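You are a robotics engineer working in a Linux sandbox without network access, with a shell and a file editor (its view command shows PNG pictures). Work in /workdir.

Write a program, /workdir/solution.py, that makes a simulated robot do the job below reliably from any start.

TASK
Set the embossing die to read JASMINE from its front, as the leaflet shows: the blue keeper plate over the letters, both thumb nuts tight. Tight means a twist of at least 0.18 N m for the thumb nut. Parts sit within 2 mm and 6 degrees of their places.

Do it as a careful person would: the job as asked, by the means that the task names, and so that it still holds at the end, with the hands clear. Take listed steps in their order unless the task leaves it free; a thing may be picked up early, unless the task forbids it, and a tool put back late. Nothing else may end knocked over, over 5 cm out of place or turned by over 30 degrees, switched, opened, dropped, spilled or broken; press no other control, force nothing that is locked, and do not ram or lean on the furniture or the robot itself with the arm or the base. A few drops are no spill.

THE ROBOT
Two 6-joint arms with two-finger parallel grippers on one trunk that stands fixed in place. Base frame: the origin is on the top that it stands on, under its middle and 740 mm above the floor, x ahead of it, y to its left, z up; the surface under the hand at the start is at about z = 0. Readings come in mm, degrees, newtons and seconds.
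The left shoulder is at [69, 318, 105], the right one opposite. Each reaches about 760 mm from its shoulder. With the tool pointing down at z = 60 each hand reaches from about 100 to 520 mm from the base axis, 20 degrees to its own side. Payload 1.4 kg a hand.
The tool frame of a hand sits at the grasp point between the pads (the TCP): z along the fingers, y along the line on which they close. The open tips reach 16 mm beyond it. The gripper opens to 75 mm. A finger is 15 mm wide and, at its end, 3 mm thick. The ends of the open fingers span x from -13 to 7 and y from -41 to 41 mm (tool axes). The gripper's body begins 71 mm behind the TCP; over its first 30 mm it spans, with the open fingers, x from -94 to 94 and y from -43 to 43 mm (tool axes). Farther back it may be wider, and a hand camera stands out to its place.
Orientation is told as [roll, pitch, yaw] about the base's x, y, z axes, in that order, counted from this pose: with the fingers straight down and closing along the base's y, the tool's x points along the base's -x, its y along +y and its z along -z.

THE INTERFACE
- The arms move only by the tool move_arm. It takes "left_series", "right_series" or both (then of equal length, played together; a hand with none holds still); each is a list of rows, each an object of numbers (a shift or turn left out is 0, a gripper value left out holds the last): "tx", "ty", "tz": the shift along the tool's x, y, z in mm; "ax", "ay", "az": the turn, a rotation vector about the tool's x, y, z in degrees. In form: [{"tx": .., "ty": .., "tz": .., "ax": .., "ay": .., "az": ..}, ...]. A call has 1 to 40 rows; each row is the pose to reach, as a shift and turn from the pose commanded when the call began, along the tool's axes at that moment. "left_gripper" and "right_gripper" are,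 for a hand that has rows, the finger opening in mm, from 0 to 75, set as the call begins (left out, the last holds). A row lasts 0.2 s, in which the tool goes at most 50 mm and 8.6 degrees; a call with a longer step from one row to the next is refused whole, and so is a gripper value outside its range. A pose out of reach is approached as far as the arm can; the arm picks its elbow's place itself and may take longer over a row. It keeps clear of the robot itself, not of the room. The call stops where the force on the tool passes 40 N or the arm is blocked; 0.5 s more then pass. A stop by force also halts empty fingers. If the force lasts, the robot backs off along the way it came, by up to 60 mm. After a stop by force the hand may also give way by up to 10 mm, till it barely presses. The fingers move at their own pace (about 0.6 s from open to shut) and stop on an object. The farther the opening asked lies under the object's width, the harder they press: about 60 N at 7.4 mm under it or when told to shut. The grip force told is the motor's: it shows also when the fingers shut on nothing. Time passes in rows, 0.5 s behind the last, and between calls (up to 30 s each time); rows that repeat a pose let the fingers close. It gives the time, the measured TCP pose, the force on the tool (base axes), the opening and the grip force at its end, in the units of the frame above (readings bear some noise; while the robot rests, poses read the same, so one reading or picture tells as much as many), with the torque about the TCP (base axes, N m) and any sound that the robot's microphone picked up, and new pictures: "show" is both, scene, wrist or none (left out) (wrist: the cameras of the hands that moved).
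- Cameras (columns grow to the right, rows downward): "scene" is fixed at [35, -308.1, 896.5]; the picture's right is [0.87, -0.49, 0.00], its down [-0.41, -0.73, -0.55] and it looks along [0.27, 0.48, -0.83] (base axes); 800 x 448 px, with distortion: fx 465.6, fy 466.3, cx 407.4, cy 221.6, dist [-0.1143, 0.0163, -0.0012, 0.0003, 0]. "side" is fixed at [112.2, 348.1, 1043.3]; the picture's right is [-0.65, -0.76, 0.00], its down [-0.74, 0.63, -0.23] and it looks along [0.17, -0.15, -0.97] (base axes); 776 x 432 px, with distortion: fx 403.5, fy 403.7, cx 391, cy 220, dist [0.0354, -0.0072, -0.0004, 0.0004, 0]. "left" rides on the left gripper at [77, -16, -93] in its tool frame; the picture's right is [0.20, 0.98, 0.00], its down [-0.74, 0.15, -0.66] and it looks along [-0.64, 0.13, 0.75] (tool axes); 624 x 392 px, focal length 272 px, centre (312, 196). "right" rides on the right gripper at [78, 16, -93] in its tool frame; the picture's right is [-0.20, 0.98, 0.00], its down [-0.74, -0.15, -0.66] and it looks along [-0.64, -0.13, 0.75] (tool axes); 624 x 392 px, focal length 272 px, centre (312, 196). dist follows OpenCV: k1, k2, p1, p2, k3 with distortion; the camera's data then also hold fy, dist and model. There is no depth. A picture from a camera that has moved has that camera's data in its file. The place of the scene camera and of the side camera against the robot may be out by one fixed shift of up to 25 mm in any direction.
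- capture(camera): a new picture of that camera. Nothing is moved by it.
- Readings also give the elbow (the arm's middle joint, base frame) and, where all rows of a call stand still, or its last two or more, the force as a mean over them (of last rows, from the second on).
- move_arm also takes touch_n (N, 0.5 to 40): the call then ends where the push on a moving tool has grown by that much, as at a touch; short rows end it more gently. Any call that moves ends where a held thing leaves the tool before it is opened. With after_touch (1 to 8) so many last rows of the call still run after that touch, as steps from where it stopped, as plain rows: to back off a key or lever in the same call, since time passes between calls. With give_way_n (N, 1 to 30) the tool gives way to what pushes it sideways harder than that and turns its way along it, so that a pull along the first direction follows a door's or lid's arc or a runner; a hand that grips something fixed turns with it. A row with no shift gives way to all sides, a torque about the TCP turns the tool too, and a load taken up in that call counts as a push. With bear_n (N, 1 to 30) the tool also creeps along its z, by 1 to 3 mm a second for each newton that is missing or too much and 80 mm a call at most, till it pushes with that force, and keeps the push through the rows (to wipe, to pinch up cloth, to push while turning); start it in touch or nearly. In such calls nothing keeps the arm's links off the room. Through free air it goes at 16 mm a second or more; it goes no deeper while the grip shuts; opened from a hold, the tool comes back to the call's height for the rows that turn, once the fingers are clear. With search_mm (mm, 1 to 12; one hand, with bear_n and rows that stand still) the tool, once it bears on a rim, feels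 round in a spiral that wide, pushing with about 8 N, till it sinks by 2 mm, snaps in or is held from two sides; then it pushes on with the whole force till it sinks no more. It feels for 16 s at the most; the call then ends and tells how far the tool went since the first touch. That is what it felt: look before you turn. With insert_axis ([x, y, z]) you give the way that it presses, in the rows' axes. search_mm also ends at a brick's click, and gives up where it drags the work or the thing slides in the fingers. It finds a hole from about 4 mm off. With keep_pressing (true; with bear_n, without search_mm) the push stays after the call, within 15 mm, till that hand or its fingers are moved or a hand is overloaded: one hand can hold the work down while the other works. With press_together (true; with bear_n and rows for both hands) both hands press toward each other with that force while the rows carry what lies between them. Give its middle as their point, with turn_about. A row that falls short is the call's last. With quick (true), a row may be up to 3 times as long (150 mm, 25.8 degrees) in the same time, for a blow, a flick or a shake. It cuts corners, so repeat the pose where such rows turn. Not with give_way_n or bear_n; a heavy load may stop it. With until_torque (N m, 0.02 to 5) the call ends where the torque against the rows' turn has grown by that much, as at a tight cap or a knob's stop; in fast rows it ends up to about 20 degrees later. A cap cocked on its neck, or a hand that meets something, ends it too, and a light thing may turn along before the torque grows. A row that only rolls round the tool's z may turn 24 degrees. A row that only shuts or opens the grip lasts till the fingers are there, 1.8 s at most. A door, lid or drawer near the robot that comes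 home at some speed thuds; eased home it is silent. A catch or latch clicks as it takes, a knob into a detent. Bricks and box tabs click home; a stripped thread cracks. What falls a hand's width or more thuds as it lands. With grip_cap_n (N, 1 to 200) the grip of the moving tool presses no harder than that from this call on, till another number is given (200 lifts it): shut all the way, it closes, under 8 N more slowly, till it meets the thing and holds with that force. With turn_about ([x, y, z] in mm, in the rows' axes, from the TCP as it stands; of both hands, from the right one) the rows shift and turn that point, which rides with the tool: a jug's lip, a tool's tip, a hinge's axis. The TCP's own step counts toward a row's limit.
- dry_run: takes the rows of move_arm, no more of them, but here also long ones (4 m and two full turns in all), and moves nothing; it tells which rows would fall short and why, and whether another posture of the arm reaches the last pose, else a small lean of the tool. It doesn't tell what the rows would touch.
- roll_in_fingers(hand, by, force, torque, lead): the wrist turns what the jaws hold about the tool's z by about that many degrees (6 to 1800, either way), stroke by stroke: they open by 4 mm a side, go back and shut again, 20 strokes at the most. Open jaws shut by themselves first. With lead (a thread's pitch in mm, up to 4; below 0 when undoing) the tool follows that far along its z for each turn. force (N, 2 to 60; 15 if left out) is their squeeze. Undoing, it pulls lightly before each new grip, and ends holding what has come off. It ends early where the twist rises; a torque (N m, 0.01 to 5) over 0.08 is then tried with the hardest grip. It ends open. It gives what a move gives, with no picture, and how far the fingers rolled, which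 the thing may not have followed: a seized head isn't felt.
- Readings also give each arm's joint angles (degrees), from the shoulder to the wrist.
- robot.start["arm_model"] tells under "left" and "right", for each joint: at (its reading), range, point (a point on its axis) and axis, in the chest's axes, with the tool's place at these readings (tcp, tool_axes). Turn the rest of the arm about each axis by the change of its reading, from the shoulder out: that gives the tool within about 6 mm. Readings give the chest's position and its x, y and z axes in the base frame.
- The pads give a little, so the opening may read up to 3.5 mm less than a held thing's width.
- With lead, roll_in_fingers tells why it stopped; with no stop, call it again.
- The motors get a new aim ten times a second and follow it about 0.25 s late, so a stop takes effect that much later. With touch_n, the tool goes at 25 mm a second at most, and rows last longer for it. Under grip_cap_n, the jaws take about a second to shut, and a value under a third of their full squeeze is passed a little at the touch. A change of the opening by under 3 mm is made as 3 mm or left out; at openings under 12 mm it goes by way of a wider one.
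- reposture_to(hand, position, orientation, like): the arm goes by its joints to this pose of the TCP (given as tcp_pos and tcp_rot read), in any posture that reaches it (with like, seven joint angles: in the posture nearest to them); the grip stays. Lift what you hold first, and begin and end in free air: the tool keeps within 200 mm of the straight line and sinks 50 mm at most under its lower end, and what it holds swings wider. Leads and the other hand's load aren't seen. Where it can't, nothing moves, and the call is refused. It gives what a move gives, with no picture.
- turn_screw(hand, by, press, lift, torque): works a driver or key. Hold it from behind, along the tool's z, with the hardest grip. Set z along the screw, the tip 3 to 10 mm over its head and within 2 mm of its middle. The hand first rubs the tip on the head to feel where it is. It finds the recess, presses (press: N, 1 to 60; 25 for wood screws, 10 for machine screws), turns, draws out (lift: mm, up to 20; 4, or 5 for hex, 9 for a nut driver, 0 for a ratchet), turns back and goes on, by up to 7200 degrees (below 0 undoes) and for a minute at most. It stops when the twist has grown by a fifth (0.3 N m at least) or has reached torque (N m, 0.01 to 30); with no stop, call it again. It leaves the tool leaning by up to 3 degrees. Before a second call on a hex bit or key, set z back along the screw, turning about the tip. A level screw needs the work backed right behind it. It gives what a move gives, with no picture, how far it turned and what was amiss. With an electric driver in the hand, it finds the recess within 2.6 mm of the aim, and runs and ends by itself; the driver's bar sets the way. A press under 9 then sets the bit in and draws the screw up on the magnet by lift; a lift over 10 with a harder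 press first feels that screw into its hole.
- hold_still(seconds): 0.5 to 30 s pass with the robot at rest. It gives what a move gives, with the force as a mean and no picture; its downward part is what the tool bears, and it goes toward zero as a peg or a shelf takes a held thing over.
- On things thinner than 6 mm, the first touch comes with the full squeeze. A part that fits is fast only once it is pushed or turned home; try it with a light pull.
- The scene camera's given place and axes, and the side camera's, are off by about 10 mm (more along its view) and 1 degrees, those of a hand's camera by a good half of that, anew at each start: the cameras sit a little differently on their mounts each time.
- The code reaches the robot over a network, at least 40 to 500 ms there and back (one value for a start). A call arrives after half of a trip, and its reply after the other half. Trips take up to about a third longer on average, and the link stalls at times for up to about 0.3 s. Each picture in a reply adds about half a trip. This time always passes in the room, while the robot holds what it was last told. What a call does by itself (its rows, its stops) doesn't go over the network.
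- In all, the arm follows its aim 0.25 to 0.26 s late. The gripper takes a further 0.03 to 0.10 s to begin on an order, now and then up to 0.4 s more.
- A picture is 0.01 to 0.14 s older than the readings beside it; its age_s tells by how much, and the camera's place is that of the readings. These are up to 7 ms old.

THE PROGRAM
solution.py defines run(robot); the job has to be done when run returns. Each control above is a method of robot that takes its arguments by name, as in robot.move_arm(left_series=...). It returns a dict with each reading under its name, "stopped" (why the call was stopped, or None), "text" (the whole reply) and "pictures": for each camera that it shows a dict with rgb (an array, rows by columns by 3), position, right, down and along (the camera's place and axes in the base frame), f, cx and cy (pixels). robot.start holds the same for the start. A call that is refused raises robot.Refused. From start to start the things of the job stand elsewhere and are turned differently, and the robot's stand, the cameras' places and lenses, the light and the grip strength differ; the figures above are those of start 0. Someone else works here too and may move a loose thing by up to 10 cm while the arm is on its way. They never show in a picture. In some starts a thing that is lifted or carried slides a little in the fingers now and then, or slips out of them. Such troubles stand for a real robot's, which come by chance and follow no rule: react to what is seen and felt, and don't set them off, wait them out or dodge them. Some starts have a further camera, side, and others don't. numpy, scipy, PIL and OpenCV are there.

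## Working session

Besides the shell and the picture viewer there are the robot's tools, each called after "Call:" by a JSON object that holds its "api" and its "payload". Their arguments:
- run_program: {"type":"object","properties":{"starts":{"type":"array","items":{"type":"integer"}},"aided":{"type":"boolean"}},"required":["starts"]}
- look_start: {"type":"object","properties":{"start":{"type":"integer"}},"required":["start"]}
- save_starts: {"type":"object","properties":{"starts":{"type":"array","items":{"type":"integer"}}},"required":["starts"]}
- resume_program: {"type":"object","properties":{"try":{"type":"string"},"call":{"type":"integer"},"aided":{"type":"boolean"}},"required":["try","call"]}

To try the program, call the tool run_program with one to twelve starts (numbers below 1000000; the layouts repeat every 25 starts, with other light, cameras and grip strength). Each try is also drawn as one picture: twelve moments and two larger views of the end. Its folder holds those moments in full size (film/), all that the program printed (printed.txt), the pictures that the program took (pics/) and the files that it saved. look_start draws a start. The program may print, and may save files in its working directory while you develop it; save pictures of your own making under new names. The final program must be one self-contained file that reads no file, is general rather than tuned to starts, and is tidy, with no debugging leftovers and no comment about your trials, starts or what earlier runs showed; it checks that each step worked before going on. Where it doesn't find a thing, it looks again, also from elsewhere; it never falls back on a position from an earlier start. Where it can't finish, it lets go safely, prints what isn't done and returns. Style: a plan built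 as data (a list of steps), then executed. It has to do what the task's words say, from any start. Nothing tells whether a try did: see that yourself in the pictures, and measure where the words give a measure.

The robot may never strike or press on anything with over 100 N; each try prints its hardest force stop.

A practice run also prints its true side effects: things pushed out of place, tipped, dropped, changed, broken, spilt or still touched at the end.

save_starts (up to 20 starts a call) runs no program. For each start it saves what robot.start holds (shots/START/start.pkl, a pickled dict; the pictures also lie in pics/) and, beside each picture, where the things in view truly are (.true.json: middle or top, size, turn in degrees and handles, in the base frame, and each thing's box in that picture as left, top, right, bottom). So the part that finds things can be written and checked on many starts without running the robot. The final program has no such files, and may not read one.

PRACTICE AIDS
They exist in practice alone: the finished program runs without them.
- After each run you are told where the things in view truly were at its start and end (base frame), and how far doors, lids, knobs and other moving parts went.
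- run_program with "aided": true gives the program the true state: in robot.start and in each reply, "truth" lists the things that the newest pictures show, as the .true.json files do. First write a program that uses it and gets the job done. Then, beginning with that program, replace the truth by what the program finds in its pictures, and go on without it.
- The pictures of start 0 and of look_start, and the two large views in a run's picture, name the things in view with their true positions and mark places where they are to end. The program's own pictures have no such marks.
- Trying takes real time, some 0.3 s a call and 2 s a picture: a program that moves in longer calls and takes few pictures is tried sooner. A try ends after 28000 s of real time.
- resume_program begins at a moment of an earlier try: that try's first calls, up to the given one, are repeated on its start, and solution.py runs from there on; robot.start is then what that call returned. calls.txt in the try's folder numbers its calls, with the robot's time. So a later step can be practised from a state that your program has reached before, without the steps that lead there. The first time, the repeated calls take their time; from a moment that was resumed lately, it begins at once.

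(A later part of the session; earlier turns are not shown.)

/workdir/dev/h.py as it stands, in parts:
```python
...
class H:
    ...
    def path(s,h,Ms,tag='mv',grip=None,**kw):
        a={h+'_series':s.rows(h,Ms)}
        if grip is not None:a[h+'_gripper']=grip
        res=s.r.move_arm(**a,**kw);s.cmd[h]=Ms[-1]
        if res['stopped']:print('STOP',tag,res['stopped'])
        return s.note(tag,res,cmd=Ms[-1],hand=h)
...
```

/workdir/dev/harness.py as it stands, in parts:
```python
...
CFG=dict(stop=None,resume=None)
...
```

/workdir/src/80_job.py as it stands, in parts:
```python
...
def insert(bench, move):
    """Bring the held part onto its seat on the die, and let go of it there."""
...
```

```bash
cd /workdir; cat src/80_job.py src/90_plan.py
```

```text
# ---------------------------------------------------------------- choosing a hand and a grasp

class Move:
    """A hand, its grasp in the part's frame, and the pose that the part is taken to: a seat on the die or a spot."""

    def __init__(self, cost, hand, grasp, goal, final):
        self.cost, self.hand, self.grasp, self.goal, self.final = cost, hand, grasp, goal, final


def wide_opening(thing, grasp):
    return RIM_OPENING if by_rim(thing.pose @ grasp) else min(75.0, WIDTHS[thing.kind] + 19 + 8 * (thing.kind == "plate"))


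def taking_costs(hand, thing, tools, own):
    return own + hand.doubt / 2 + awkwardness(hand, thing.pose @ tools, wide_opening(thing, tools[0]), [thing])


def putting_costs(bench, hand, thing, seats, tools):
    return awkwardness(hand, bench.die.pose @ seats[:, None] @ tools, WIDTHS[thing.kind], [thing], 50) + hand.doubt / 2


def direct_move(bench, thing, seats):
    """The best move that takes a part to one of its seats in one grasp."""
    tools, own = grasps(thing.kind)
    moves = []
    for hand in bench.hands:
        costs = taking_costs(hand, thing, tools, own) + putting_costs(bench, hand, thing, seats, tools)
        seat, k = np.unravel_index(np.argmin(costs), costs.shape)
        moves.append(Move(costs[seat, k] + 0.2 * hand.parked, hand, tools[k], seats[seat], True))
    return min(moves, key=lambda move: move.cost)


def resting(thing, spots, grasp):
    """The part's poses at these spots while a finger is still under its rim."""
    return shifted(spots, 12.5 * UP * (thing.kind == "plate") * by_rim(grasp))


def stopover_move(bench, thing, seats):
    """The best move to a spot on the bench from where a second grasp takes the part to its seat."""
    def cheapest(options):
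        return sorted((option for option in options if np.isfinite(option[0])), key=lambda option: option[0])[:10]

    tools, own = grasps(thing.kind)
    firsts = [option for hand in bench.hands for kinds in ((tools, own), fetching_grasps(thing.kind))
              for option in cheapest(zip(taking_costs(hand, thing, *kinds), itertools.repeat(hand), kinds[0]))]
    if thing in [hand.load for hand in bench.hands]:
        firsts = [(0, hand, inverse(hand.hold)) for hand in bench.hands if hand.load is thing]
    seconds = [option for hand in bench.hands for option in cheapest(
        zip(own + putting_costs(bench, hand, thing, seats, tools).min(0), itertools.repeat(hand), tools))]
    if not firsts or not seconds:
        raise Trouble(f"the {thing} is out of reach" if seconds else f"the place of the {thing} is out of reach")

    def costs(options, spots, checked):
        return np.array([cost + awkwardness(hand, resting(thing, spots, grasp) @ grasp,
                                            wide_opening(thing, grasp) if checked else None, [thing], 45, 12)
                         for cost, hand, grasp in options])

    spots = bench.free_spots(thing)
    detours = np.linalg.norm(spots[:, :3, 3] - thing.pose[:3, 3], axis=1) / 400
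    hopes = costs(firsts, spots, False).min(0) + costs(seconds, spots, False).min(0) + detours
    order = np.argsort(hopes)[:np.isfinite(hopes).sum()]
    for start in range(0, len(order), 150):
        some = order[start:start + 150]
        first = costs(firsts, spots[some], True)
        total = first.min(0) + costs(seconds, spots[some], True).min(0) + detours[some]
        if np.isfinite(total.min()):
            _, hand, grasp = firsts[np.argmin(first[:, np.argmin(total)])]
            return Move(total.min(), hand, grasp, resting(thing, spots[some[np.argmin(total)]], grasp), False)
    raise Trouble(f"there is no room to set the {thing} down")


def choose_move(bench, thing, seats):
    move = direct_move(bench, thing, seats)
    return move if move.cost < 7 else stopover_move(bench, thing, seats)


def pocket_seat(k):
    return flat(POCKETS[k], 0, -POCKET_DEPTH)


def letter_order(bench):
    """The end of the word to begin with, so that the fingers have room beside the letters that are set."""
    def cost(order):
        total, neighbour = 0, Thing("block", flat(0, 0, -999))
        bench.things.append(neighbour)
        for k in order:
            block, seats = bench.block(WORD[k]), pocket_seat(k)[None]
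            tools, own = grasps("block")
            detour = 5 + min((own + putting_costs(bench, hand, block, seats, tools)).min() for hand in bench.hands)
            total += min(direct_move(bench, block, seats).cost, detour, 50)
            neighbour.pose = bench.die.pose @ seats[0]
        bench.things.remove(neighbour)
        return total
    return min((range(len(WORD)), range(len(WORD))[::-1]), key=cost)


# ---------------------------------------------------------------- handling the parts

# Heights above its seat at which a part first meets the die, and at which it is home or safely on its way.
ENTRY = {"block": 10.0, "plate": 26.5, "nut": 18.5}
HOME = {"block": 0.0, "plate": 0.0, "nut": 9.0}


def lowest(hand, tool):
    """The height of the held part's lowest point at a pose of the tool."""
    balls = hand.load.balls()
    return (apply(tool @ hand.hold, balls[:, :3])[:, 2] - balls[:, 3]).min() + 3


def check_grip(hand):
    expected = {"plate": 8.0, "nut": 11.7}[hand.load.kind] if by_rim(inverse(hand.hold)) else WIDTHS[hand.load.kind]
    if not expected - 4 < hand.width < expected + 4:
        raise Trouble(f"the {hand.load} is not held as it should be")


def see_held(hand, view):
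    """Check on the part in the fingers, and note it if it has slid."""
    shape, turn = hand.load.shape(held=True), np.kron(np.eye(2), hand.tool[:3, :3])

    def refit(guess, spread, reaches):
        prior = turn @ np.diag(np.array(spread) ** -2.0) @ turn.T
        return fit([view], shape, hand.tool @ guess, prior, reaches, noise=1.5)

    found = refit(hand.hold, (1, 0.5, 1, 0.5, 1, 0.5), (5, 3.5, 2.5, 2))
    middle = pose(TIP - (0, 0, 5))
    slid = max((refit(middle @ nudge(np.array([x, 0, z, 0, pitch, 0])) @ inverse(middle) @ hand.hold,
                      (4, 0.5, 4, 0.5, 10, 0.5), (8, 6, 5, 3.5, 2.5, 2))
                for x, z, pitch in ((0, 0, 0), (-4, 0, 0), (4, 0, 0), (0, 4, 0), (0, 0, -10), (0, 0, 10))), key=Fit.merit)
    if slid.share > found.share + 0.12:
        found = slid
    if found.share > 0.35:
        hand.hold = inverse(hand.tool) @ found.pose
    hand.load.pose = hand.tool @ hand.hold


def take(bench, thing, move):
    """Pick a part up. Gives False, with the part's place corrected, if it has to be planned anew."""
    hand, grasp = move.hand, move.grasp
    expected, opening = thing.pose, wide_opening(thing, grasp)
    hand.travel(above(expected @ grasp, 35), opening=opening)
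    for stage in range(4):
        where = bench.spot(hand, hand.look(), thing, thing.pose[:3, 3], 20, 9)
        if where is None or norm(gap(expected, thing.pose)) > 12 \
                or np.isinf(awkwardness(hand, thing.pose @ grasp, None, lift=25)):
            hand.glide(above(expected @ grasp, 35))
            if where is None:
                bench.find_again(thing)
            return False
        tool = where @ grasp
        if by_rim(tool):
            tool = above(tool, 1.5)
        if stage and norm(gap(hand.tool, tool)[:3]) < 2.2:
            break
        hand.glide(tool, 6)
        hand.settle(tool, 1.2, 1.5, 2)
    if by_rim(tool):
        tool = where @ grasp
        hand.glide(shifted(tool, (above(tool, 0) - tool)[:3, 3] * 0.6), 2, press=2)
        hand.glide(shifted(tool, (above(tool, 0) - tool)[:3, 3] * -0.1), 2, press=2)
    hold = between_pads(inverse(hand.tool) @ where, thing.kind)
    hand.grip(0)
    hand.load, hand.hold = thing, hold
    check_grip(hand)
    hand.glide(above(tool, 40 + max(0, where[2, 3] - lowest(hand, tool))), 6)
    check_grip(hand)
    if not by_rim(tool):
        see_held(hand, hand.look())
    return True


def let_go(hand, where, opening):
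    hand.load.pose, hand.load = where, None
    hand.grip(opening)


def set_down(hand, move):
    """Put the held part on a spot of the bench."""
    thing = hand.load
    tool = move.goal @ (move.grasp if by_rim(move.grasp) else inverse(hand.hold))
    touching = shifted(tool, max(0, -lowest(hand, tool)) * UP)
    hand.travel(shifted(touching, 35 * UP))
    check_grip(hand)
    hand.glide(touching, 4, press=2)
    let_go(hand, levelled(move.goal, 0), RIM_OPENING if by_rim(tool) else WIDTHS[thing.kind] + 12)
    thing.margin = 1
    if by_rim(tool):
        hand.glide(shifted(tool, 2 * UP), 5)
        hand.glide(above(above(tool, 1), 1), 3)
    hand.glide(above(hand.goal, 40))


def feel_down(hand, tool, radius):
    """Bear on toward a pose with a tremor, circling round it if a radius is given."""
    turns = np.arange(12 if radius else 8)
    circling = radius * np.stack([np.cos(turns * np.pi / 6), np.sin(turns * np.pi / 6), 0 * turns], 1)
    sinking = np.maximum(0, 1 - (turns + 1) / 5)[:, None] * (hand.tool[2, 3] - tool[2, 3]) * UP * (not radius)
    postures = hand.aim(shifted(tool, circling + sinking)) + TREMOR * ((-1) ** turns)[:, None]
    hand.drive(np.vstack([postures, hand.aim(tool)]))


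def work_in(hand, tool, kind):
    """Work the held part down toward a pose of the tool; gives whether it got home."""
    radii, height = [0, 0.8, 1.5, 2.2, 3, 3.8], hand.tool[2, 3] - tool[2, 3]
    while radii and height > HOME[kind] + 1.5:
        feel_down(hand, shifted(tool, max(min(height, ENTRY[kind]) - 5, HOME[kind] - 2.5) * UP), radii.pop(0))
        before, height = height, hand.tool[2, 3] - tool[2, 3]
        if height < min(before, ENTRY[kind]) - 2.5:
            tool, radii = pose(np.r_[hand.tool[:2, 3], tool[2, 3]], tool[:3, :3]), [0, 1, 2, 2]
    return height < HOME[kind] + 3


def insert(bench, move):
    """Bring the held part onto its seat on the die, and let go of it there."""
    hand, seat = move.hand, move.goal
    thing, die = hand.load, bench.die.pose
    entry = ENTRY[thing.kind]

    def target(height):
        return shifted(die @ seat @ inverse(hand.hold), height * UP)

    def look():
        check_grip(hand)
        view = hand.look()
        see_held(hand, view)
        seen = None if thing.kind == "plate" else bench.see_die(hand, view)
        return bench.die.pose if seen is None else seen

    hand.travel(target(entry + 25))
    for _ in range(3):
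        die = look()
        hand.glide(target(entry + 5), 5)
        for _ in range(3):
            hand.settle(target(entry + 5), 0.5, 2, 2)
            die = look()
            if norm(gap(hand.tool, target(0))[:2]) < 0.8:
                break
        if work_in(hand, target(0), thing.kind):
            die = look()
            if gap(target(0), hand.tool)[2] < HOME[thing.kind] + 3.5:
                thing.seat = seat
                let_go(hand, bench.die.pose @ seat, WIDTHS[thing.kind] + 9)
                hand.glide(shifted(hand.tool, 45 * UP), 8)
                return
        hand.glide(target(entry + 15), 5)
    raise Trouble(f"the {thing} does not go onto its seat")


def bring(bench, thing, seats):
    """Fetch a part and seat it, by way of the bench top where one grasp cannot do both."""
    for _ in range(7):
        if thing.margin:
            bench.seek(thing)
        move = choose_move(bench, thing, seats)
        if take(bench, thing, move):
            if move.final:
                return insert(bench, move)
            set_down(move.hand, move)
    raise Trouble(f"the {thing} cannot be picked up")


# ---------------------------------------------------------------- screwing a nut down

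TIGHT, STROKE_GRIP, STROKE_OPENING = 0.33, 24.0, 40.0


def stroke_poses(bench, nut):
    """The hand and the tool's poses, in the die's frame, for the longest clockwise stroke round a stud."""
    yaws, options = np.arange(720, 0, -5.0), []
    for hand, tilt in itertools.product(bench.hands, (0, 10, 20, 28, 34, 40, 45)):
        tools = flat(*nut.seat[:3, 3] + UP, yaws) @ nut_pinch(0, tilt)
        joints = hand.aim(bench.die.pose @ tools)
        free = hand.leeway(joints) > 7
        if free.any():
            free[free] = hand.room(joints[free], STROKE_OPENING, ignore=[nut], alone=True) > 2
        runs = [list(run) for good, run in itertools.groupby(range(len(yaws)), free.__getitem__) if good]
        options += [(5 * len(run) - tilt - 20 * hand.doubt, hand, tools[run]) for run in runs if len(run) > 5]
    if not options:
        raise Trouble("no hand can turn the nut")
    return max(options, key=lambda option: option[0])[1:]


def nut_height(bench, hand, nut):
    """The die's pose, and how high the nut stands above its seat (None if it is not on its stud)."""
    view = hand.look()
    die = bench.see_die(hand, view)
    die = bench.die.pose if die is None else die
    found = best_fit(view, nut_shape, [shifted(die @ nut.seat, z * UP) for z in (0, 4, 8, 12)],
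                     (0.6, 0.6, 4, 0.3, 0.3, 0.1), (6, 5, 3.5, 2.5, 2))
    return die, (inverse(die @ nut.seat) @ found.pose)[2, 3] if found.share > 0.4 else None


def screw_down(bench, nut):
    hand, tools = stroke_poses(bench, nut)
    hand.travel(shifted(bench.die.pose @ tools[len(tools) // 2], 40 * UP), opening=STROKE_OPENING)
    die, height = nut_height(bench, hand, nut)
    if height is None:
        nut.seat, nut.margin = None, 1
        raise Trouble("the nut is not on its stud")
    at = len(tools) // 2
    hand.glide(die @ tools[at], 6)
    for stroke in range(2 + 5000 // (5 * len(tools))):
        postures = hand.aim(die @ tools)
        hand.follow(postures[at::-1], opening=STROKE_OPENING)
        hand.grip(STROKE_GRIP)
        stopped = hand.follow(postures, may_stop=True, until_torque=0.2)
        at = max(1, np.argmin(np.abs(postures - hand.joints).sum(1)))
        hand.grip(STROKE_OPENING)
        if stopped or stroke % 4 == 3:
            die, height = nut_height(bench, hand, nut)
            if height is not None and height < 1.2 and stopped:
                break
    at = min(at, len(tools) - 8)
    hand.follow(np.array([hand.joints, hand.aim(die @ tools[at])]))
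    hand.grip(0)
    for k in range(12):
        hand.drive(hand.aim(die @ flat(*nut.seat[:3, 3], -3 * (k + 1)) @ inverse(flat(*nut.seat[:3, 3])) @ tools[at])[None])
        if hand.torque[2] > TIGHT + 0.08:
            break
    hand.grip(STROKE_OPENING)
    hand.glide(shifted(hand.tool, 45 * UP), 8)


# ---------------------------------------------------------------- the steps

def find_die(bench):
    bench.survey()
    bench.refresh_views()
    bench.survey()
    first = bench.seek(bench.die)
    for hand in (first, first.other):
        bench.calibrate(hand)
    if bench.find_front() > 0:
        bench.calibration.turn_die()
        bench.die.pose = bench.die.pose @ flat(0, 0, 0, 180)


def find_parts(bench):
    bench.read_tray()
    bench.correct_cameras()
    bench.find_leaflet(20)
    bench.seek(bench.all("plate")[0])
    while len(bench.all("nut")) < len(STUDS):
        known = [nut.pose[:2, 3] for nut in bench.all("nut")]
        where = next(where for _, where, _ in bench.candidates("nut", 3)
                     if all(norm(where[:2, 3] - place) > 22 for place in known))
        bench.things.append(Thing("nut", where, 15))
        bench.seek(bench.things[-1])


def set_letter(bench, k):
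    bring(bench, bench.block(WORD[k]), pocket_seat(k)[None])


def lay_plate(bench):
    bring(bench, bench.all("plate")[0], flat(0, 0, 0, np.array([0, 180])))


def fasten_nut(bench, stud):
    seats = flat(stud, 0, PLATE_TOP, np.arange(0, 360, 15))
    nut = next((nut for nut in bench.all("nut") if nut.seat is not None and nut.seat[0, 3] == stud), None)
    if nut is None:
        nut = min((nut for nut in bench.all("nut") if nut.seat is None), key=lambda nut: direct_move(bench, nut, seats).cost)
        bring(bench, nut, seats)
    screw_down(bench, nut)


def clear_hands(bench):
    for hand in bench.hands:
        hand.park()


SURVEY = [("find the die and its front", find_die), ("find the letters, the plate and the nuts", find_parts)]


def assembly(bench):
    return ([(f"set the letter {WORD[k]}", set_letter, k) for k in letter_order(bench)]
            + [("lay the keeper plate", lay_plate)]
            + [(f"fasten nut {n + 1}", fasten_nut, stud) for n, stud in enumerate(STUDS)])


def recover(bench):
    raise Trouble("no recovery")


def perform(bench, step):
    name, action, *arguments = step
    for _ in range(4):
        try:
            action(bench, *arguments)
            print(f"done: {name}")
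            return True
        except (Trouble, bench.robot.Refused) as trouble:
            print(f"trouble with '{name}': {trouble}")
            recover(bench)
    return False


def run(robot):
    bench = Bench(robot)
    plan = list(SURVEY)
    while plan and perform(bench, plan[0]):
        if plan.pop(0) == SURVEY[-1]:
            plan += assembly(bench)
    clear_hands(bench)
    if plan:
        print("NOT DONE: " + "; ".join(step[0] for step in plan))
```

```bash
cd /workdir; cat dev/harness.py dev/lib.py dev/t18.py dev/ed.py dev/ov.py; cat dev/dbg.py
```

```text
# dev harness: logs, overlays, checkpoints at each step, resume
from dbg import *
import lib,traceback
CFG=dict(stop=None,resume=None)
def wrap_fn(owner,name,after=None,before=None):
    f=getattr(owner,name)
    def g(*a,**k):
        st=before(*a,**k) if before else None
        r=f(*a,**k)
        if after:after(r,st,*a,**k)
        return r
    setattr(owner,name,g)
LAST=[None]
def _bf(r,st,view,shape,*a,**k):LAST[0]=(r,shape)
wrap_fn(lib,'best_fit',_bf)
def tname(th):return {'block':f'letter {(th.letter or "").lower()} block','plate':'keeper plate','tray':'letter tray'}.get(th.kind)
def tru(th):
    if th.kind=='nut':return [(t['centre'],t['yaw'],t['tilt']) for t in TRUTH.get('nuts',[])]
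    t=TRUTH.get(tname(th));return t and (t['centre'],t['yaw'],t['tilt'])
def _sp(r,st,b,h,v,th,near,span,turn=None):
    f=LAST[0];say('spot',h.side[0],th,span,'NONE' if r is None else gap(st,r),f and f'{f[0].share:.2f} {f[0].count}',th.pose[:3,3].round(),round(yaw_of(th.pose)),tru(th) or '')
    overlay('spot_'+th.kind,v,[(f[1],f[0].pose)] if f else [],1.5)
def _sp0(b,h,v,th,*a):LAST[0]=None;return th.pose
wrap_fn(lib.Bench,'spot',_sp,_sp0)
FIT=[]
wrap_fn(lib,'fit',lambda r,st,*a,**k:FIT.append(r) or FIT.__delitem__(slice(0,-8)))
def _sd(r,st,b,h,v):
    say('die',h.side[0],'NONE' if r is None else gap(st,r),f'{FIT[-1].share:.2f} {FIT[-1].count}');overlay('die',v,[(die_shape,FIT[-1].pose)]+([(h.load.shape(True),h.tool@h.hold)] if h.load else []),1.5)
wrap_fn(lib.Bench,'see_die',_sd,lambda b,h,v:b.die.pose)
def _sh(r,st,h,v):
    say('held',gap(st,h.hold),' '.join(f'{f.share:.2f}' for f in FIT[-7:]),FIT[-7].count,tru(h.load) or '');overlay('held',v,[(h.load.shape(True),h.tool@h.hold)],*((1.5,) if h.load.kind=='plate' else (3,(200,100,440,300))))
wrap_fn(lib,'see_held',_sh,lambda h,v:h.hold)
wrap_fn(lib,'choose_move',lambda m,st,b,th,seats:say('move',th,m.hand.side,f'cost {m.cost:.1f} tilt {180-lean_of(m.grasp):.0f}','final' if m.final else f'spot {m.goal[:3,3]} {yaw_of(m.goal):.0f} rim {by_rim(m.grasp)}'))
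wrap_fn(lib,'feel_down',lambda r,st,h,T,rad:say('feel',rad,gap(T,h.tool),h.force))
wrap_fn(lib,'work_in',lambda r,st,h,T,k:say('work_in',r,gap(T,h.tool)),lambda h,T,k:say('aimed',gap(T,h.tool)))
wrap_fn(lib,'nut_height',lambda r,st,b,h,n:say('nut height',r[1],f'{LAST[0][0].share:.2f}',tru(n)))
wrap_fn(lib,'stroke_poses',lambda r,*a:say('strokes',r[0].side,5*len(r[1]),round(180-lean_of(r[1][0]))))
wrap_fn(lib,'find_mount',lambda r,st,v,t:say('mount',round(r[1],2),gap(t,r[0])))
wrap_fn(lib.Bench,'find_front',lambda r,st,b:say('front',r,b.faces))
wrap_fn(lib.Bench,'find_leaflet',lambda r,st,b,m:say('leaflet',[(t.pose[:2,3],round(yaw_of(t.pose))) for t in b.all('leaflet')],tt('leaflet')))
wrap_fn(lib.Bench,'read_tray',lambda r,st,b:say('tray',[(t.letter,*t.pose[:2,3].round().astype(int).tolist(),round(yaw_of(t.pose)),t.margin) for t in b.all('block')]))
def _pl(r,st,h,poses,opening=None,may_stop=False,**o):
    if 'until_torque' in o or (opening in(0,lib.STROKE_GRIP)) or (len(poses)==1 and 'show' not in o):say('play',len(poses),opening,r,'w',h.width,h.reply[h.side+'_grip_force'],h.torque,h.force,extra(h.reply)[:120] if r else '')
wrap_fn(lib.Hand,'play',_pl)
VIEWS=[]
wrap_fn(lib.Hand,'look',lambda v,st,h:VIEWS.append((NOW[0],h.side,v.rgb.astype(np.uint8),v.camera,h.mount,h.width)) if CFG.get('views') else None)
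class Stop(BaseException):pass
def _pf(b,step):
    say('=====',step[0]);checkpoint((b,step[0]),step[0].split()[0]+step[0].split()[-1])
    if CFG['stop'] and CFG['stop'] in step[0]:raise Stop
wrap_fn(lib,'perform',None,_pf)
lib.print=lambda *a:(say(*a),'done' in a[0][:4] or print(*a))
def run(robot):
    try:
        if CFG['resume']:
            b,name=restore(robot,CFG['resume']);plan=lib.SURVEY+(lib.assembly(b) if not name.startswith('find') else [])
            if name.startswith('set'):plan=[p for p in plan if not(p[1] is lib.set_letter and b.block(WORD[p[2]]).seat is not None)];k=2
            else:k=[p[0] for p in plan].index(name)
            B=lib.Bench;lib.Bench=lambda r:b;lib.SURVEY=plan[k:]
            if not name.startswith('find'):lib.assembly=lambda b:[]
        lib.run(Spy(robot))
    except Stop:pass
    except Exception:
        say(traceback.format_exc());print(traceback.format_exc()[-700:])
    finally:
        save()
        if VIEWS:pickle.dump(VIEWS,open('views.pkl','wb'))
import glob,pickle,json,sys,time
for _f in sorted(glob.glob('/workdir/src/*.py')): exec(compile(open(_f).read(),_f,'exec'))
np.set_printoptions(precision=2,suppress=True,linewidth=170)
def truth(s):
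    d={}
    for f in glob.glob(f'/workdir/shots/{s}/pics/*.true.json'):
        for t in json.load(open(f))['things']: d[(t['name'],tuple(t['centre']))]=t
    return list(d.values())
def start(s): return pickle.load(open(f'/workdir/shots/{s}/start.pkl','rb'))
def rpy(r): return Rotation.from_euler('xyz',r,degrees=True).as_matrix()@TOOL_DOWN
def tcp(res,h): return pose(res[h+'_tcp_pos'],rpy(res[h+'_tcp_rot']))
def nominal(h):
    s=1 if h=='left' else -1
    R=np.array([[0.2036*s,0.979,0],[-0.7388,0.1536*s,-0.6563],[-0.6425,0.1338*s,0.7545]]).T
    return pose((77.5,-16*s,-92.8),Rotation.from_matrix(R).as_matrix())
def load(r): return pickle.load(open(f'/workdir/runs/{r}/log.pkl','rb'))
def draw(v,items,sc=1.5,gam=.7,box=None):
    x0,y0,x1,y1=box or (0,0,v.rgb.shape[1],v.rgb.shape[0])
    im=v.rgb*(.6+.4*v.clear[...,None])
    im=(255*(cv2.resize(im[y0:y1,x0:x1,::-1],None,fx=sc,fy=sc,interpolation=cv2.INTER_CUBIC).clip(0,255)/255)**gam).astype(np.uint8)
    for k,(shape,P) in enumerate(items):
        S=shape(apply(inverse(P),v.camera[:3,3]),v)
        for u in v.project(apply(P,S[:,:3])): 
            u=np.rint(((u-(x0,y0))+.5)*sc-.5).astype(int)
            if 0<=u[0]<im.shape[1]-1 and 0<=u[1]<im.shape[0]-1: im[u[1]:u[1]+1+(sc>=2),u[0]:u[0]+1+(sc>=2)]=[(0,0,255),(0,255,0),(255,0,255)][k%3]
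    return im
def sheet(ims,cols,name='/workdir/dev/m.png'):
    h=max(i.shape[0] for i in ims);w=max(i.shape[1] for i in ims)
    ims=[np.pad(i,((0,h-i.shape[0]),(0,w-i.shape[1]),(0,0))) for i in ims]
    while len(ims)%cols:ims.append(ims[0]*0)
    cv2.imwrite(name,np.vstack([np.hstack(ims[i:i+cols]) for i in range(0,len(ims),cols)]))
def plot(series,xr,yr,size=(260,200),title=''):
    im=np.full((size[1],size[0],3),255,np.uint8);f=lambda x,y:(int((x-xr[0])/(xr[1]-xr[0])*size[0]),int((yr[1]-y)/(yr[1]-yr[0])*size[1]))
    cv2.line(im,f(xr[0],0),f(xr[1],0),(180,)*3);cv2.line(im,f(0,yr[0]),f(0,yr[1]),(180,)*3);cv2.rectangle(im,(0,0),(size[0]-1,size[1]-1),(0,0,0))
    for k,(xs,ys) in enumerate(series):
        for x,y in zip(xs,ys):cv2.circle(im,f(x,y),2,[(255,0,0),(0,0,255),(0,150,0),(0,0,0)][k%4],-1)
    cv2.putText(im,title,(3,12),0,.4,(0,0,0));return im
import os;os.chdir('/tmp')
from harness import *
L=pickle.load(open('/workdir/dev/layouts.pkl','rb'))
class R:pass
def bench_for(s):
    r=R();r.start=start(s);b=Bench(r);b.survey();T=L[s]['things'];tray=b.all('tray')[0];leaf=b.all('leaflet')[0];del b.things[1:]
    b.things.append(Thing('die',flat(*L[s]['die'][:2],24,L[s]['die'][2])))
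    import lay
    b.views={n:lay.true_view(s,n) for n in b.views}
    for t in T:
        n=t['name'];x,y,_=t['centre'];P=flat(x,y,t['foot_top_z'][0],t['yaw'])
        k={'letter tray':'tray','plate rest':'rest','keeper plate':'plate','thumb nut':'nut','leaflet':'leaflet'}.get(n,'block')
        if k=='leaflet':P=flat(x,y,0,t['yaw'])@pose((0,-25,0))
        b.things.append(Thing(k,P,20*(k=='leaflet'),n[7].upper() if k=='block' else None))
    if not b.all('leaflet'):leaf.margin=20;b.things.append(leaf)
    for h in b.hands:h.doubt=1
    return b
if __name__=='__main__':
  for s in map(int,sys.argv[1:]):
    b=bench_for(s);o=[];t0=time.time()
    def do(th,seats):
        for _ in range(3):
            try:m=lib.choose_move(b,th,seats)
            except Trouble as e:o.append(f'!!{e}');break
            o.append(f"{th.letter or th.kind[:2]}{m.hand.side[0]}{180-lean_of(m.grasp):.0f}:{m.cost:.1f}"+('' if m.final else '@%d,%d>'%tuple(m.goal[:2,3])))
            if m.final:break
            th.pose=levelled(m.goal,0)
        th.seat=seats[0];th.pose=b.die.pose@th.seat
    if all(b.block(c) for c in WORD):
        for k in letter_order(b):do(b.block(WORD[k]),pocket_seat(k)[None])
    do(b.all('plate')[0],flat(0,0,0,np.array([0,180])))
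    for n,st in zip(b.all('nut'),STUDS):
        do(n,flat(st,0,8,np.arange(0,360,15)));h,T=stroke_poses(b,n);o.append(f'[{h.side[0]}{5*len(T)}/{180-lean_of(T[0]):.0f}]')
    print(s,*o,'%.0fs'%(time.time()-t0),flush=True)
def sub(f,a,b,c=1):
    f='/workdir/src/'+[n for n in __import__('os').listdir('/workdir/src') if n.startswith(str(f))][0]
    s=open(f).read(); assert a in s,(f,a[:80]); open(f,'w').write(s.replace(a,b,c))
import sys,glob,cv2
sys.path.insert(0,'/workdir/dev')
from lib import sheet
run,cols,wd=sys.argv[1],int(sys.argv[2]),int(sys.argv[3]);ims=[]
for p in sys.argv[4:]:
    for f in sorted(glob.glob(f'/workdir/runs/{run}/{p}' if '/' in p else f'/workdir/runs/{run}/ov/*{p}*')):
        im=cv2.imread(f);im=cv2.resize(im,(wd,int(wd*im.shape[0]/im.shape[1])),interpolation=cv2.INTER_AREA);cv2.putText(im,f.split('/')[-1][:-4],(4,14),0,.5,(0,255,255),1);ims.append(im)
sheet(ims,cols)
# dev-only hooks: log calls, fits and overlays into the run folder
import lib,os
from lib import *
OUT=open('out.txt','w');LOG=[];T0=time.time()
def say(*a): print(f'[{NOW[0]}|{NOW[1]:.0f}s]',*a,file=OUT,flush=True)
NOW=[0,0.];TRUTH={}
class Spy:
    def __init__(s,r):s.r=r;s.start=r.start;s.Refused=r.Refused;s.keep(r.start)
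    def keep(s,res):
        for t in res.get('truth') or []:
            k=t['name'] if 'nut' not in t['name'] else None
            if k:TRUTH[k]=t
        if res.get('truth'):TRUTH['nuts']=[t for t in res['truth'] if 'nut' in t['name']]
    def __getattr__(s,n):
        f=getattr(s.r,n)
        def g(**kw):
            res=f(**kw);NOW[0]+=1;NOW[1]=res.get('t',NOW[1]);s.keep(res)
            if res.get('stopped'):say('STOPPED',n,res['stopped'])
            LOG.append((NOW[0],n,{k:v for k,v in kw.items() if 'series' not in k},{k:v for k,v in res.items() if k not in('pictures','truth')}))
            return res
        return g
def overlay(tag,v,items,sc=2,box=None):
    os.makedirs('ov',exist_ok=True);cv2.imwrite(f'ov/{NOW[0]:04d}_{tag}.jpg',draw(v,items,sc,.6,box),[1,88])
def tt(name):
    t=TRUTH.get(name);return t and (t['centre'],t['yaw'],t['tilt'],t['foot_top_z'])
def extra(res): return ' | '.join(l for l in res['text'].split('\n') if l and not l.startswith(('left_','right_','chest','t:')))[:400]
def save(): pickle.dump(LOG,open('log.pkl','wb'));say('real',time.time()-T0,'cpu',time.process_time())
STATE=[]
_note=lib.Hand.note
def note(s,reply):
    _note(s,reply);STATE.append((NOW[0],s.side,s.command,s.reading,s.anchored,reply.get(s.side+'_mean force'),s.force,s.torque,s.width))
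lib.Hand.note=note
def save(): pickle.dump((LOG,STATE),open('log.pkl','wb'));say('real',time.time()-T0,'cpu',time.process_time())
class _P(pickle.Pickler):
    def persistent_id(s,o): return 'robot' if isinstance(o,Spy) else None
def checkpoint(w,name):
    with open(f'ck_{name}_{NOW[0]}.pkl','wb') as f:_P(f).dump((w,NOW[0],TRUTH))
def restore(robot,path):
    spy=Spy(robot)
    class U(pickle.Unpickler):
        def persistent_load(s,i):return spy
    w,NOW[0],t=U(open(glob.glob('/workdir/runs/'+path)[0],'rb')).load();TRUTH.update(t);return w
```

```bash
cd /workdir; cat > solution.py <<'E'
import sys;sys.path.insert(0,'/workdir/dev')
from harness import run,CFG
CFG.update(stop='lay the',views=True)
E
nproc; free -g; ls runs | tail -5
```

```text
2
               total        used        free      shared  buff/cache   available
Mem:               3           0           3           0           0           3
Swap:              0           0           0
028_start8
029_start8
030_start12
031_start3
031_start4
```

View /workdir/start0/pics/000_scene.png

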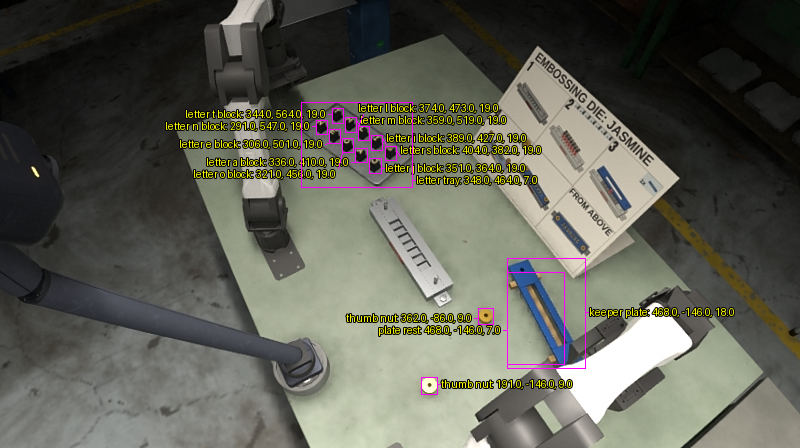

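Call:
{"api": "run_program", "payload": {"starts": [0,3], "aided": true}}

```text
start 0: the program ran to its end; ended at 279 s after 135 calls; force stops 0; side effects: none; picture: runs/032_start0/film.png
truly, at the start (base frame, mm): letter j block middle [351.0, 364.0, 19.0], turned -72.0 degrees; letter a block middle [336.0, 410.0, 19.0], turned -72.0 degrees; letter s block middle [404.0, 382.0, 19.0], turned -72.0 degrees; letter m block middle [359.0, 519.0, 19.0], turned -72.0 degrees; letter i block middle [389.0, 427.0, 19.0], turned -72.0 degrees; letter n block middle [291.0, 547.0, 19.0], turned -72.0 degrees; letter e block middle [306.0, 501.0, 19.0], turned -72.0 degrees; keeper plate middle [468.0, -146.0, 18.0], turned -100.0 degrees; thumb nut middle [362.0, -86.0, 9.0], turned 113.0 degrees; thumb nut middle [191.0, -146.0, 9.0], turned 150.0 degrees; letter t block middle [344.0, 564.0, 19.0], turned -72.0 degrees; plate rest middle [468.0, -146.0, 7.0], turned -100.0 degrees; letter o block middle [321.0, 456.0, 19.0], turned -72.0 degrees; letter tray middle [348.0, 464.0, 7.0], turned -72.0 degrees; letter l block middle [374.0, 473.0, 19.0], turned -72.0 degrees
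truly, at the end (base frame, mm): letter j block middle [351.0, 364.0, 19.0], turned -72.0 degrees; letter a block middle [336.0, 410.0, 19.0], turned -72.0 degrees; letter s block middle [404.0, 382.0, 19.0], turned -72.0 degrees; letter m block middle [359.0, 519.0, 19.0], turned -72.0 degrees; letter i block middle [389.0, 427.0, 19.0], turned -72.0 degrees; letter n block middle [291.0, 547.0, 19.0], turned -72.0 degrees; letter e block middle [306.0, 501.0, 19.0], turned -72.0 degrees; keeper plate middle [468.0, -146.0, 18.0], turned -100.0 degrees; thumb nut middle [362.0, -86.0, 9.0], turned 113.0 degrees; thumb nut middle [191.0, -146.0, 9.0], turned 150.0 degrees; letter l block middle [374.0, 473.0, 19.0], turned -72.0 degrees; letter o block middle [321.0, 456.0, 19.0], turned -72.0 degrees; letter tray middle [348.0, 464.0, 7.0], turned -72.0 degrees; letter t block middle [344.0, 564.0, 19.0], turned -72.0 degrees
trouble with 'set the letter J': the letter J cannot be picked up
se Trouble(f"the {thing} cannot be picked up")
lib.Trouble: the letter J cannot be picked up

During handling of the above exception, another exception occurred:

Traceback (most recent call last):
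  File "/workdir/dev/harness.py", line 61, in run
    lib.run(Spy(robot))
    ~~~~~~~^^^^^^^^^^^^
  File "/workdir/src/90_plan.py", line 79, in run
    while plan and perform(bench, plan[0]):
                   ~~~~~~~^^^^^^^^^^^^^^^^
  File "/workdir/dev/harness.py", line 9, in g
    r=f(*a,**k)
  File "/workdir/src/90_plan.py", line 72, in perform
    recover(bench)
    ~~~~~~~^^^^^^^
  File "/workdir/src/90_plan.py", line 60, in recover
    raise Trouble("no recovery")
lib.Trouble: no recovery

start 3: the program ran to its end; ended at 360 s after 147 calls; force stops 0; side effects: letter i is still touched; picture: runs/032_start3/film.png
truly, at the start (base frame, mm): letter j block middle [368.0, 95.0, 19.0], turned 25.0 degrees; letter a block middle [325.0, 75.0, 19.0], turned 25.0 degrees; letter s block middle [345.0, 146.0, 19.0], turned 25.0 degrees; letter m block middle [214.0, 85.0, 19.0], turned 25.0 degrees; letter i block middle [301.0, 126.0, 19.0], turned 25.0 degrees; letter n block middle [194.0, 14.0, 19.0], turned 25.0 degrees; letter e block middle [238.0, 34.0, 19.0], turned 25.0 degrees; keeper plate middle [748.0, 125.0, 18.0], turned 31.0 degrees; thumb nut middle [592.0, 88.0, 9.0], turned 104.0 degrees; thumb nut middle [774.0, -104.0, 9.0], turned 26.0 degrees; leaflet middle [555.0, 333.0, 133.0], turned -1.0 degrees; letter l block middle [258.0, 105.0, 19.0], turned 25.0 degrees; letter tray middle [270.0, 80.0, 7.0], turned 25.0 degrees; letter o block middle [281.0, 54.0, 19.0], turned 25.0 degrees; letter t block middle [171.0, 65.0, 19.0], turned 25.0 degrees; plate rest middle [748.0, 125.0, 7.0], turned 31.0 degrees
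truly, at the end (base frame, mm): letter j block middle [368.0, 95.0, 19.0], turned 25.0 degrees; letter a block middle [325.0, 75.0, 19.0], turned 25.0 degrees; letter s block middle [345.0, 146.0, 19.0], turned 25.0 degrees; letter m block middle [214.0, 85.0, 19.0], turned 25.0 degrees; letter i block middle [532.0, -41.0, 47.0], turned 1.0 degrees; letter n block middle [560.0, -40.0, 29.0], turned 1.0 degrees; letter e block middle [580.0, -40.0, 29.0], turned 0.0 degrees; keeper plate middle [748.0, 125.0, 18.0], turned 31.0 degrees; thumb nut middle [592.0, 88.0, 9.0], turned 104.0 degrees; thumb nut middle [774.0, -104.0, 9.0], turned 26.0 degrees; letter o block middle [281.0, 54.0, 19.0], turned 25.0 degrees; plate rest middle [748.0, 125.0, 7.0], turned 31.0 degrees; letter tray middle [270.0, 80.0, 7.0], turned 25.0 degrees; letter l block middle [258.0, 105.0, 19.0], turned 25.0 degrees; leaflet middle [555.0, 333.0, 133.0], turned -1.0 degrees; letter t block middle [171.0, 65.0, 19.0], turned 25.0 degrees
trouble with 'set the letter I': the letter I does not go onto its seat
"the {thing} does not go onto its seat")
lib.Trouble: the letter I does not go onto its seat

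During handling of the above exception, another exception occurred:

Traceback (most recent call last):
  File "/workdir/dev/harness.py", line 61, in run
    lib.run(Spy(robot))
    ~~~~~~~^^^^^^^^^^^^
  File "/workdir/src/90_plan.py", line 79, in run
    while plan and perform(bench, plan[0]):
                   ~~~~~~~^^^^^^^^^^^^^^^^
  File "/workdir/dev/harness.py", line 9, in g
    r=f(*a,**k)
  File "/workdir/src/90_plan.py", line 72, in perform
    recover(bench)
    ~~~~~~~^^^^^^^
  File "/workdir/src/90_plan.py", line 60, in recover
    raise Trouble("no recovery")
lib.Trouble: no recovery
```

```bash
cd /workdir; cut -c1-220 runs/032_start0/out.txt | head -70
```

```text
[0|0s] ===== find the die and its front
[0|0s] leaflet [(array([634.,  92.]), -90)] None
[6|10s] leaflet [(array([634.,  92.]), -90)] None
[11|24s] mount 0.79 [11.65  1.5   1.38  0.7   0.23  0.15]
[12|26s] spot l die 130 [  8.04 -17.61   0.11   0.07  -0.17  -3.17] 0.73 385 [303. 122.  24.] 89 
[14|29s] spot l die 70 [ 0.24  2.25 -0.25 -0.14  0.08  0.69] 0.71 369 [303. 125.  24.] 89 
[16|38s] spot l die 70 [ 1.76  1.54  0.12 -0.2   0.15  0.42] 0.78 451 [305. 126.  24.] 90 
[18|46s] spot l die 70 [ 0.7  -1.28 -0.21 -0.09  0.01 -0.89] 0.75 395 [306. 125.  24.] 89 
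[20|51s] spot l die 28 [-0.21  0.39  0.01 -0.02  0.03  0.02] 0.87 469 [305. 126.  24.] 89 
[22|55s] spot l die 28 [ 0.81 -0.62  0.46 -0.05  0.29 -0.1 ] 0.82 445 [306. 125.  24.] 89 
[24|62s] spot l die 28 [-2.69  0.17 -0.7  -0.34  0.88  0.01] 0.87 487 [305. 125.  24.] 89 
[30|78s] mount 0.6 [ 1.47 -4.87  3.36 -0.65  0.63 -0.62]
[31|79s] spot r die 70 [ 4.53  5.28  0.04 -0.03  0.09  1.07] 0.73 406 [309. 131.  24.] 90 
[33|84s] spot r die 70 [2.85 3.54 0.12 0.07 0.03 0.86] 0.86 480 [312. 134.  24.] 91 
[35|92s] spot r die 70 [ -1.68  16.5  -12.49  -1.38  12.66   0.04] 0.63 255 [312. 135.  24.] 91 
[37|97s] spot r die 28 [-1.61 -5.48  0.41 -0.12 -0.39 -0.87] 0.69 359 [309. 131.  24.] 90 
[39|103s] spot r die 28 [-0.65 -0.51  0.26 -0.06  0.19 -0.26] 0.80 442 [309. 130.  24.] 90 
[41|107s] spot r die 28 [-0.1  -0.49 -0.27  0.04 -0.02  0.08] 0.66 370 [309. 130.  24.] 90 
[41|107s] front 1 {1: np.float32(0.54548204), -1: 0}
[41|107s] done: find the die and its front
[41|107s] ===== find the letters, the plate and the nuts
[44|115s] spot l tray 130 [ 15. -15.   0.   0.   0.   0.] None [345. 470.   0.] 108 ([348.0, 464.0, 7.0], -72.0, 0)
[48|123s] tray [('J', 347, 368, -72, 0), ('A', 331, 412, -72, 0), ('S', 400, 384, -69, 0), ('M', 354, 522, -72, 0), ('I', 385, 430, -69, 0), ('N', 285, 550, -72, 0), ('E', 301, 504, -72, 0), ('T', 338, 567, -69, 0), ('L'
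[48|123s] leaflet [(array([666., 100.]), -93)] ([679.0, 97.0, 133.0], -91.0, 0, [0.0, 265.0])
[51|134s] spot r plate 130 [-6.57 24.36 -2.79  0.19  0.37  0.43] 0.90 413 [ 468. -146.   14.] 80 ([468.0, -146.0, 18.0], -100.0, 0)
[53|138s] spot r nut 130 [ 4.71  3.5  -1.13  0.01  0.16 -0.02] 0.96 75 [362. -84.   0.] 0 [([362.0, -86.0, 9.0], 113.0, 0), ([191.0, -146.0, 9.0], 150.0, 0)]
[55|141s] spot r nut 130 [ 5.04  5.    0.47 -0.28  0.91 -0.01] 0.95 74 [ 193. -145.    0.] 0 [([362.0, -86.0, 9.0], 113.0, 0), ([191.0, -146.0, 9.0], 150.0, 0)]
[55|141s] done: find the letters, the plate and the nuts
[55|141s] ===== set the letter J
[55|141s] move letter J left cost 1.9 tilt 8 final
[58|151s] spot l letter J 20 [ 1.35 -3.81 -1.05 -0.12  0.3   0.47] 0.81 97 [348. 364.   4.] -72 ([351.0, 364.0, 19.0], -72.0, 0)
[60|154s] spot l letter J 20 NONE None [348. 364.   4.] -72 ([351.0, 364.0, 19.0], -72.0, 0)
[63|159s] spot l tray 130 [ 0.  -7.5  0.   0.   0.   0. ] None [345. 462.   0.] 108 ([348.0, 464.0, 7.0], -72.0, 0)
[67|166s] tray [('J', 349, 365, -69, 0), ('A', 334, 411, -72, 0), ('S', 402, 383, -69, 0), ('M', 354, 521, -72, 0), ('I', 387, 429, -69, 0), ('N', 285, 549, -72, 0), ('E', 300, 504, -72, 0), ('T', 338, 567, -72, 0), ('L'
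[67|166s] move letter J left cost 1.6 tilt 8 final
[69|169s] spot l letter J 20 [-0.27 -0.65 -0.74 -0.27  0.13 -2.34] 0.79 94 [349. 365.   4.] -71 ([351.0, 364.0, 19.0], -72.0, 0)
[72|175s] spot l letter J 20 NONE None [349. 365.   4.] -71 ([351.0, 364.0, 19.0], -72.0, 0)
[75|180s] spot l tray 130 [0.  2.5 0.  0.  0.  0. ] None [345. 465.   0.] 108 ([348.0, 464.0, 7.0], -72.0, 0)
[79|187s] tray [('J', 348, 365, -72, 0), ('A', 333, 411, -72, 0), ('S', 402, 383, -69, 0), ('M', 354, 521, -72, 0), ('I', 387, 429, -69, 0), ('N', 285, 549, -72, 0), ('E', 300, 503, -72, 0), ('T', 338, 566, -72, 0), ('L'
[79|187s] move letter J left cost 1.7 tilt 8 final
[81|190s] spot l letter J 20 [ 0.58 -1.26 -0.76 -0.01  0.22  0.28] 0.80 96 [349. 364.   4.] -72 ([351.0, 364.0, 19.0], -72.0, 0)
[83|193s] spot l letter J 20 NONE None [349. 364.   4.] -72 ([351.0, 364.0, 19.0], -72.0, 0)
[86|198s] spot l tray 130 [0. 0. 0. 0. 0. 0.] None [345. 465.   0.] 108 ([348.0, 464.0, 7.0], -72.0, 0)
[90|205s] tray [('J', 348, 365, -69, 0), ('A', 333, 411, -72, 0), ('S', 402, 383, -69, 0), ('M', 354, 521, -72, 0), ('I', 386, 428, -69, 0), ('N', 285, 548, -72, 0), ('E', 300, 503, -72, 0), ('T', 338, 566, -72, 0), ('L'
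[90|205s] move letter J left cost 1.6 tilt 8 final
[92|208s] spot l letter J 20 [ 0.32 -0.94 -0.65 -0.18  0.3  -2.42] 0.78 93 [349. 364.   4.] -71 ([351.0, 364.0, 19.0], -72.0, 0)
[94|211s] spot l letter J 20 NONE None [349. 364.   4.] -71 ([351.0, 364.0, 19.0], -72.0, 0)
[97|216s] spot l tray 130 [0. 0. 0. 0. 0. 0.] None [345. 465.   0.] 108 ([348.0, 464.0, 7.0], -72.0, 0)
[101|223s] tray [('J', 348, 365, -69, 0), ('A', 333, 410, -72, 0), ('S', 402, 383, -69, 0), ('M', 354, 522, -72, 0), ('I', 386, 428, -69, 0), ('N', 285, 549, -72, 0), ('E', 300, 504, -72, 0), ('T', 338, 567, -72, 0), ('L
[101|223s] move letter J left cost 1.6 tilt 8 final
[103|226s] spot l letter J 20 [-0.6  -0.82 -1.01 -0.06  0.33 -2.23] 0.78 92 [348. 365.   4.] -71 ([351.0, 364.0, 19.0], -72.0, 0)
[105|229s] spot l letter J 20 NONE None [348. 365.   4.] -71 ([351.0, 364.0, 19.0], -72.0, 0)
[108|234s] spot l tray 130 [-2.5  0.   0.   0.   0.   0. ] None [342. 465.   0.] 108 ([348.0, 464.0, 7.0], -72.0, 0)
[112|241s] tray [('J', 348, 365, -69, 0), ('A', 333, 411, -72, 0), ('S', 402, 383, -69, 0), ('M', 353, 521, -72, 0), ('I', 386, 428, -69, 0), ('N', 284, 548, -72, 0), ('E', 300, 503, -75, 0), ('T', 338, 566, -72, 0), ('L
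[112|241s] move letter J left cost 1.6 tilt 8 final
[114|244s] spot l letter J 20 [ 0.23 -0.65 -0.68 -0.21  0.01 -2.27] 0.78 93 [349. 365.   4.] -71 ([351.0, 364.0, 19.0], -72.0, 0)
[116|247s] spot l letter J 20 NONE None [349. 365.   4.] -71 ([351.0, 364.0, 19.0], -72.0, 0)
[119|252s] spot l tray 130 [2.5 0.  0.  0.  0.  0. ] None [345. 465.   0.] 108 ([348.0, 464.0, 7.0], -72.0, 0)
[123|258s] tray [('J', 348, 365, -75, 0), ('A', 333, 410, -72, 0), ('S', 402, 382, -69, 0), ('M', 354, 521, -72, 0), ('I', 387, 428, -69, 0), ('N', 285, 549, -72, 0), ('E', 300, 503, -72, 0), ('T', 338, 566, -72, 0), ('L
[123|258s] move letter J left cost 1.7 tilt 8 final
[125|262s] spot l letter J 20 [-0.02 -0.3  -0.95 -0.12  0.37  3.  ] 0.83 92 [348. 364.   4.] -72 ([351.0, 364.0, 19.0], -72.0, 0)
[128|268s] spot l letter J 20 NONE None [348. 364.   4.] -72 ([351.0, 364.0, 19.0], -72.0, 0)
[131|272s] spot l tray 130 [ 0.  -2.5  0.   0.   0.   0. ] None [345. 462.   0.] 108 ([348.0, 464.0, 7.0], -72.0, 0)
[135|279s] tray [('J', 348, 365, -72, 0), ('A', 333, 411, -72, 0), ('S', 401, 383, -69, 0), ('M', 354, 521, -72, 0), ('I', 386, 429, -69, 0), ('N', 285, 549, -72, 0), ('E', 301, 503, -72, 0), ('T', 338, 567, -72, 0), ('L
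[135|279s] trouble with 'set the letter J': the letter J cannot be picked up
[135|279s] Traceback (most recent call last):
  File "/workdir/src/90_plan.py", line 67, in perform
    action(bench, *arguments)
    ~~~~~~^^^^^^^^^^^^^^^^^^^
  File "/workdir/src/90_plan.py", line 29, in set_letter
```

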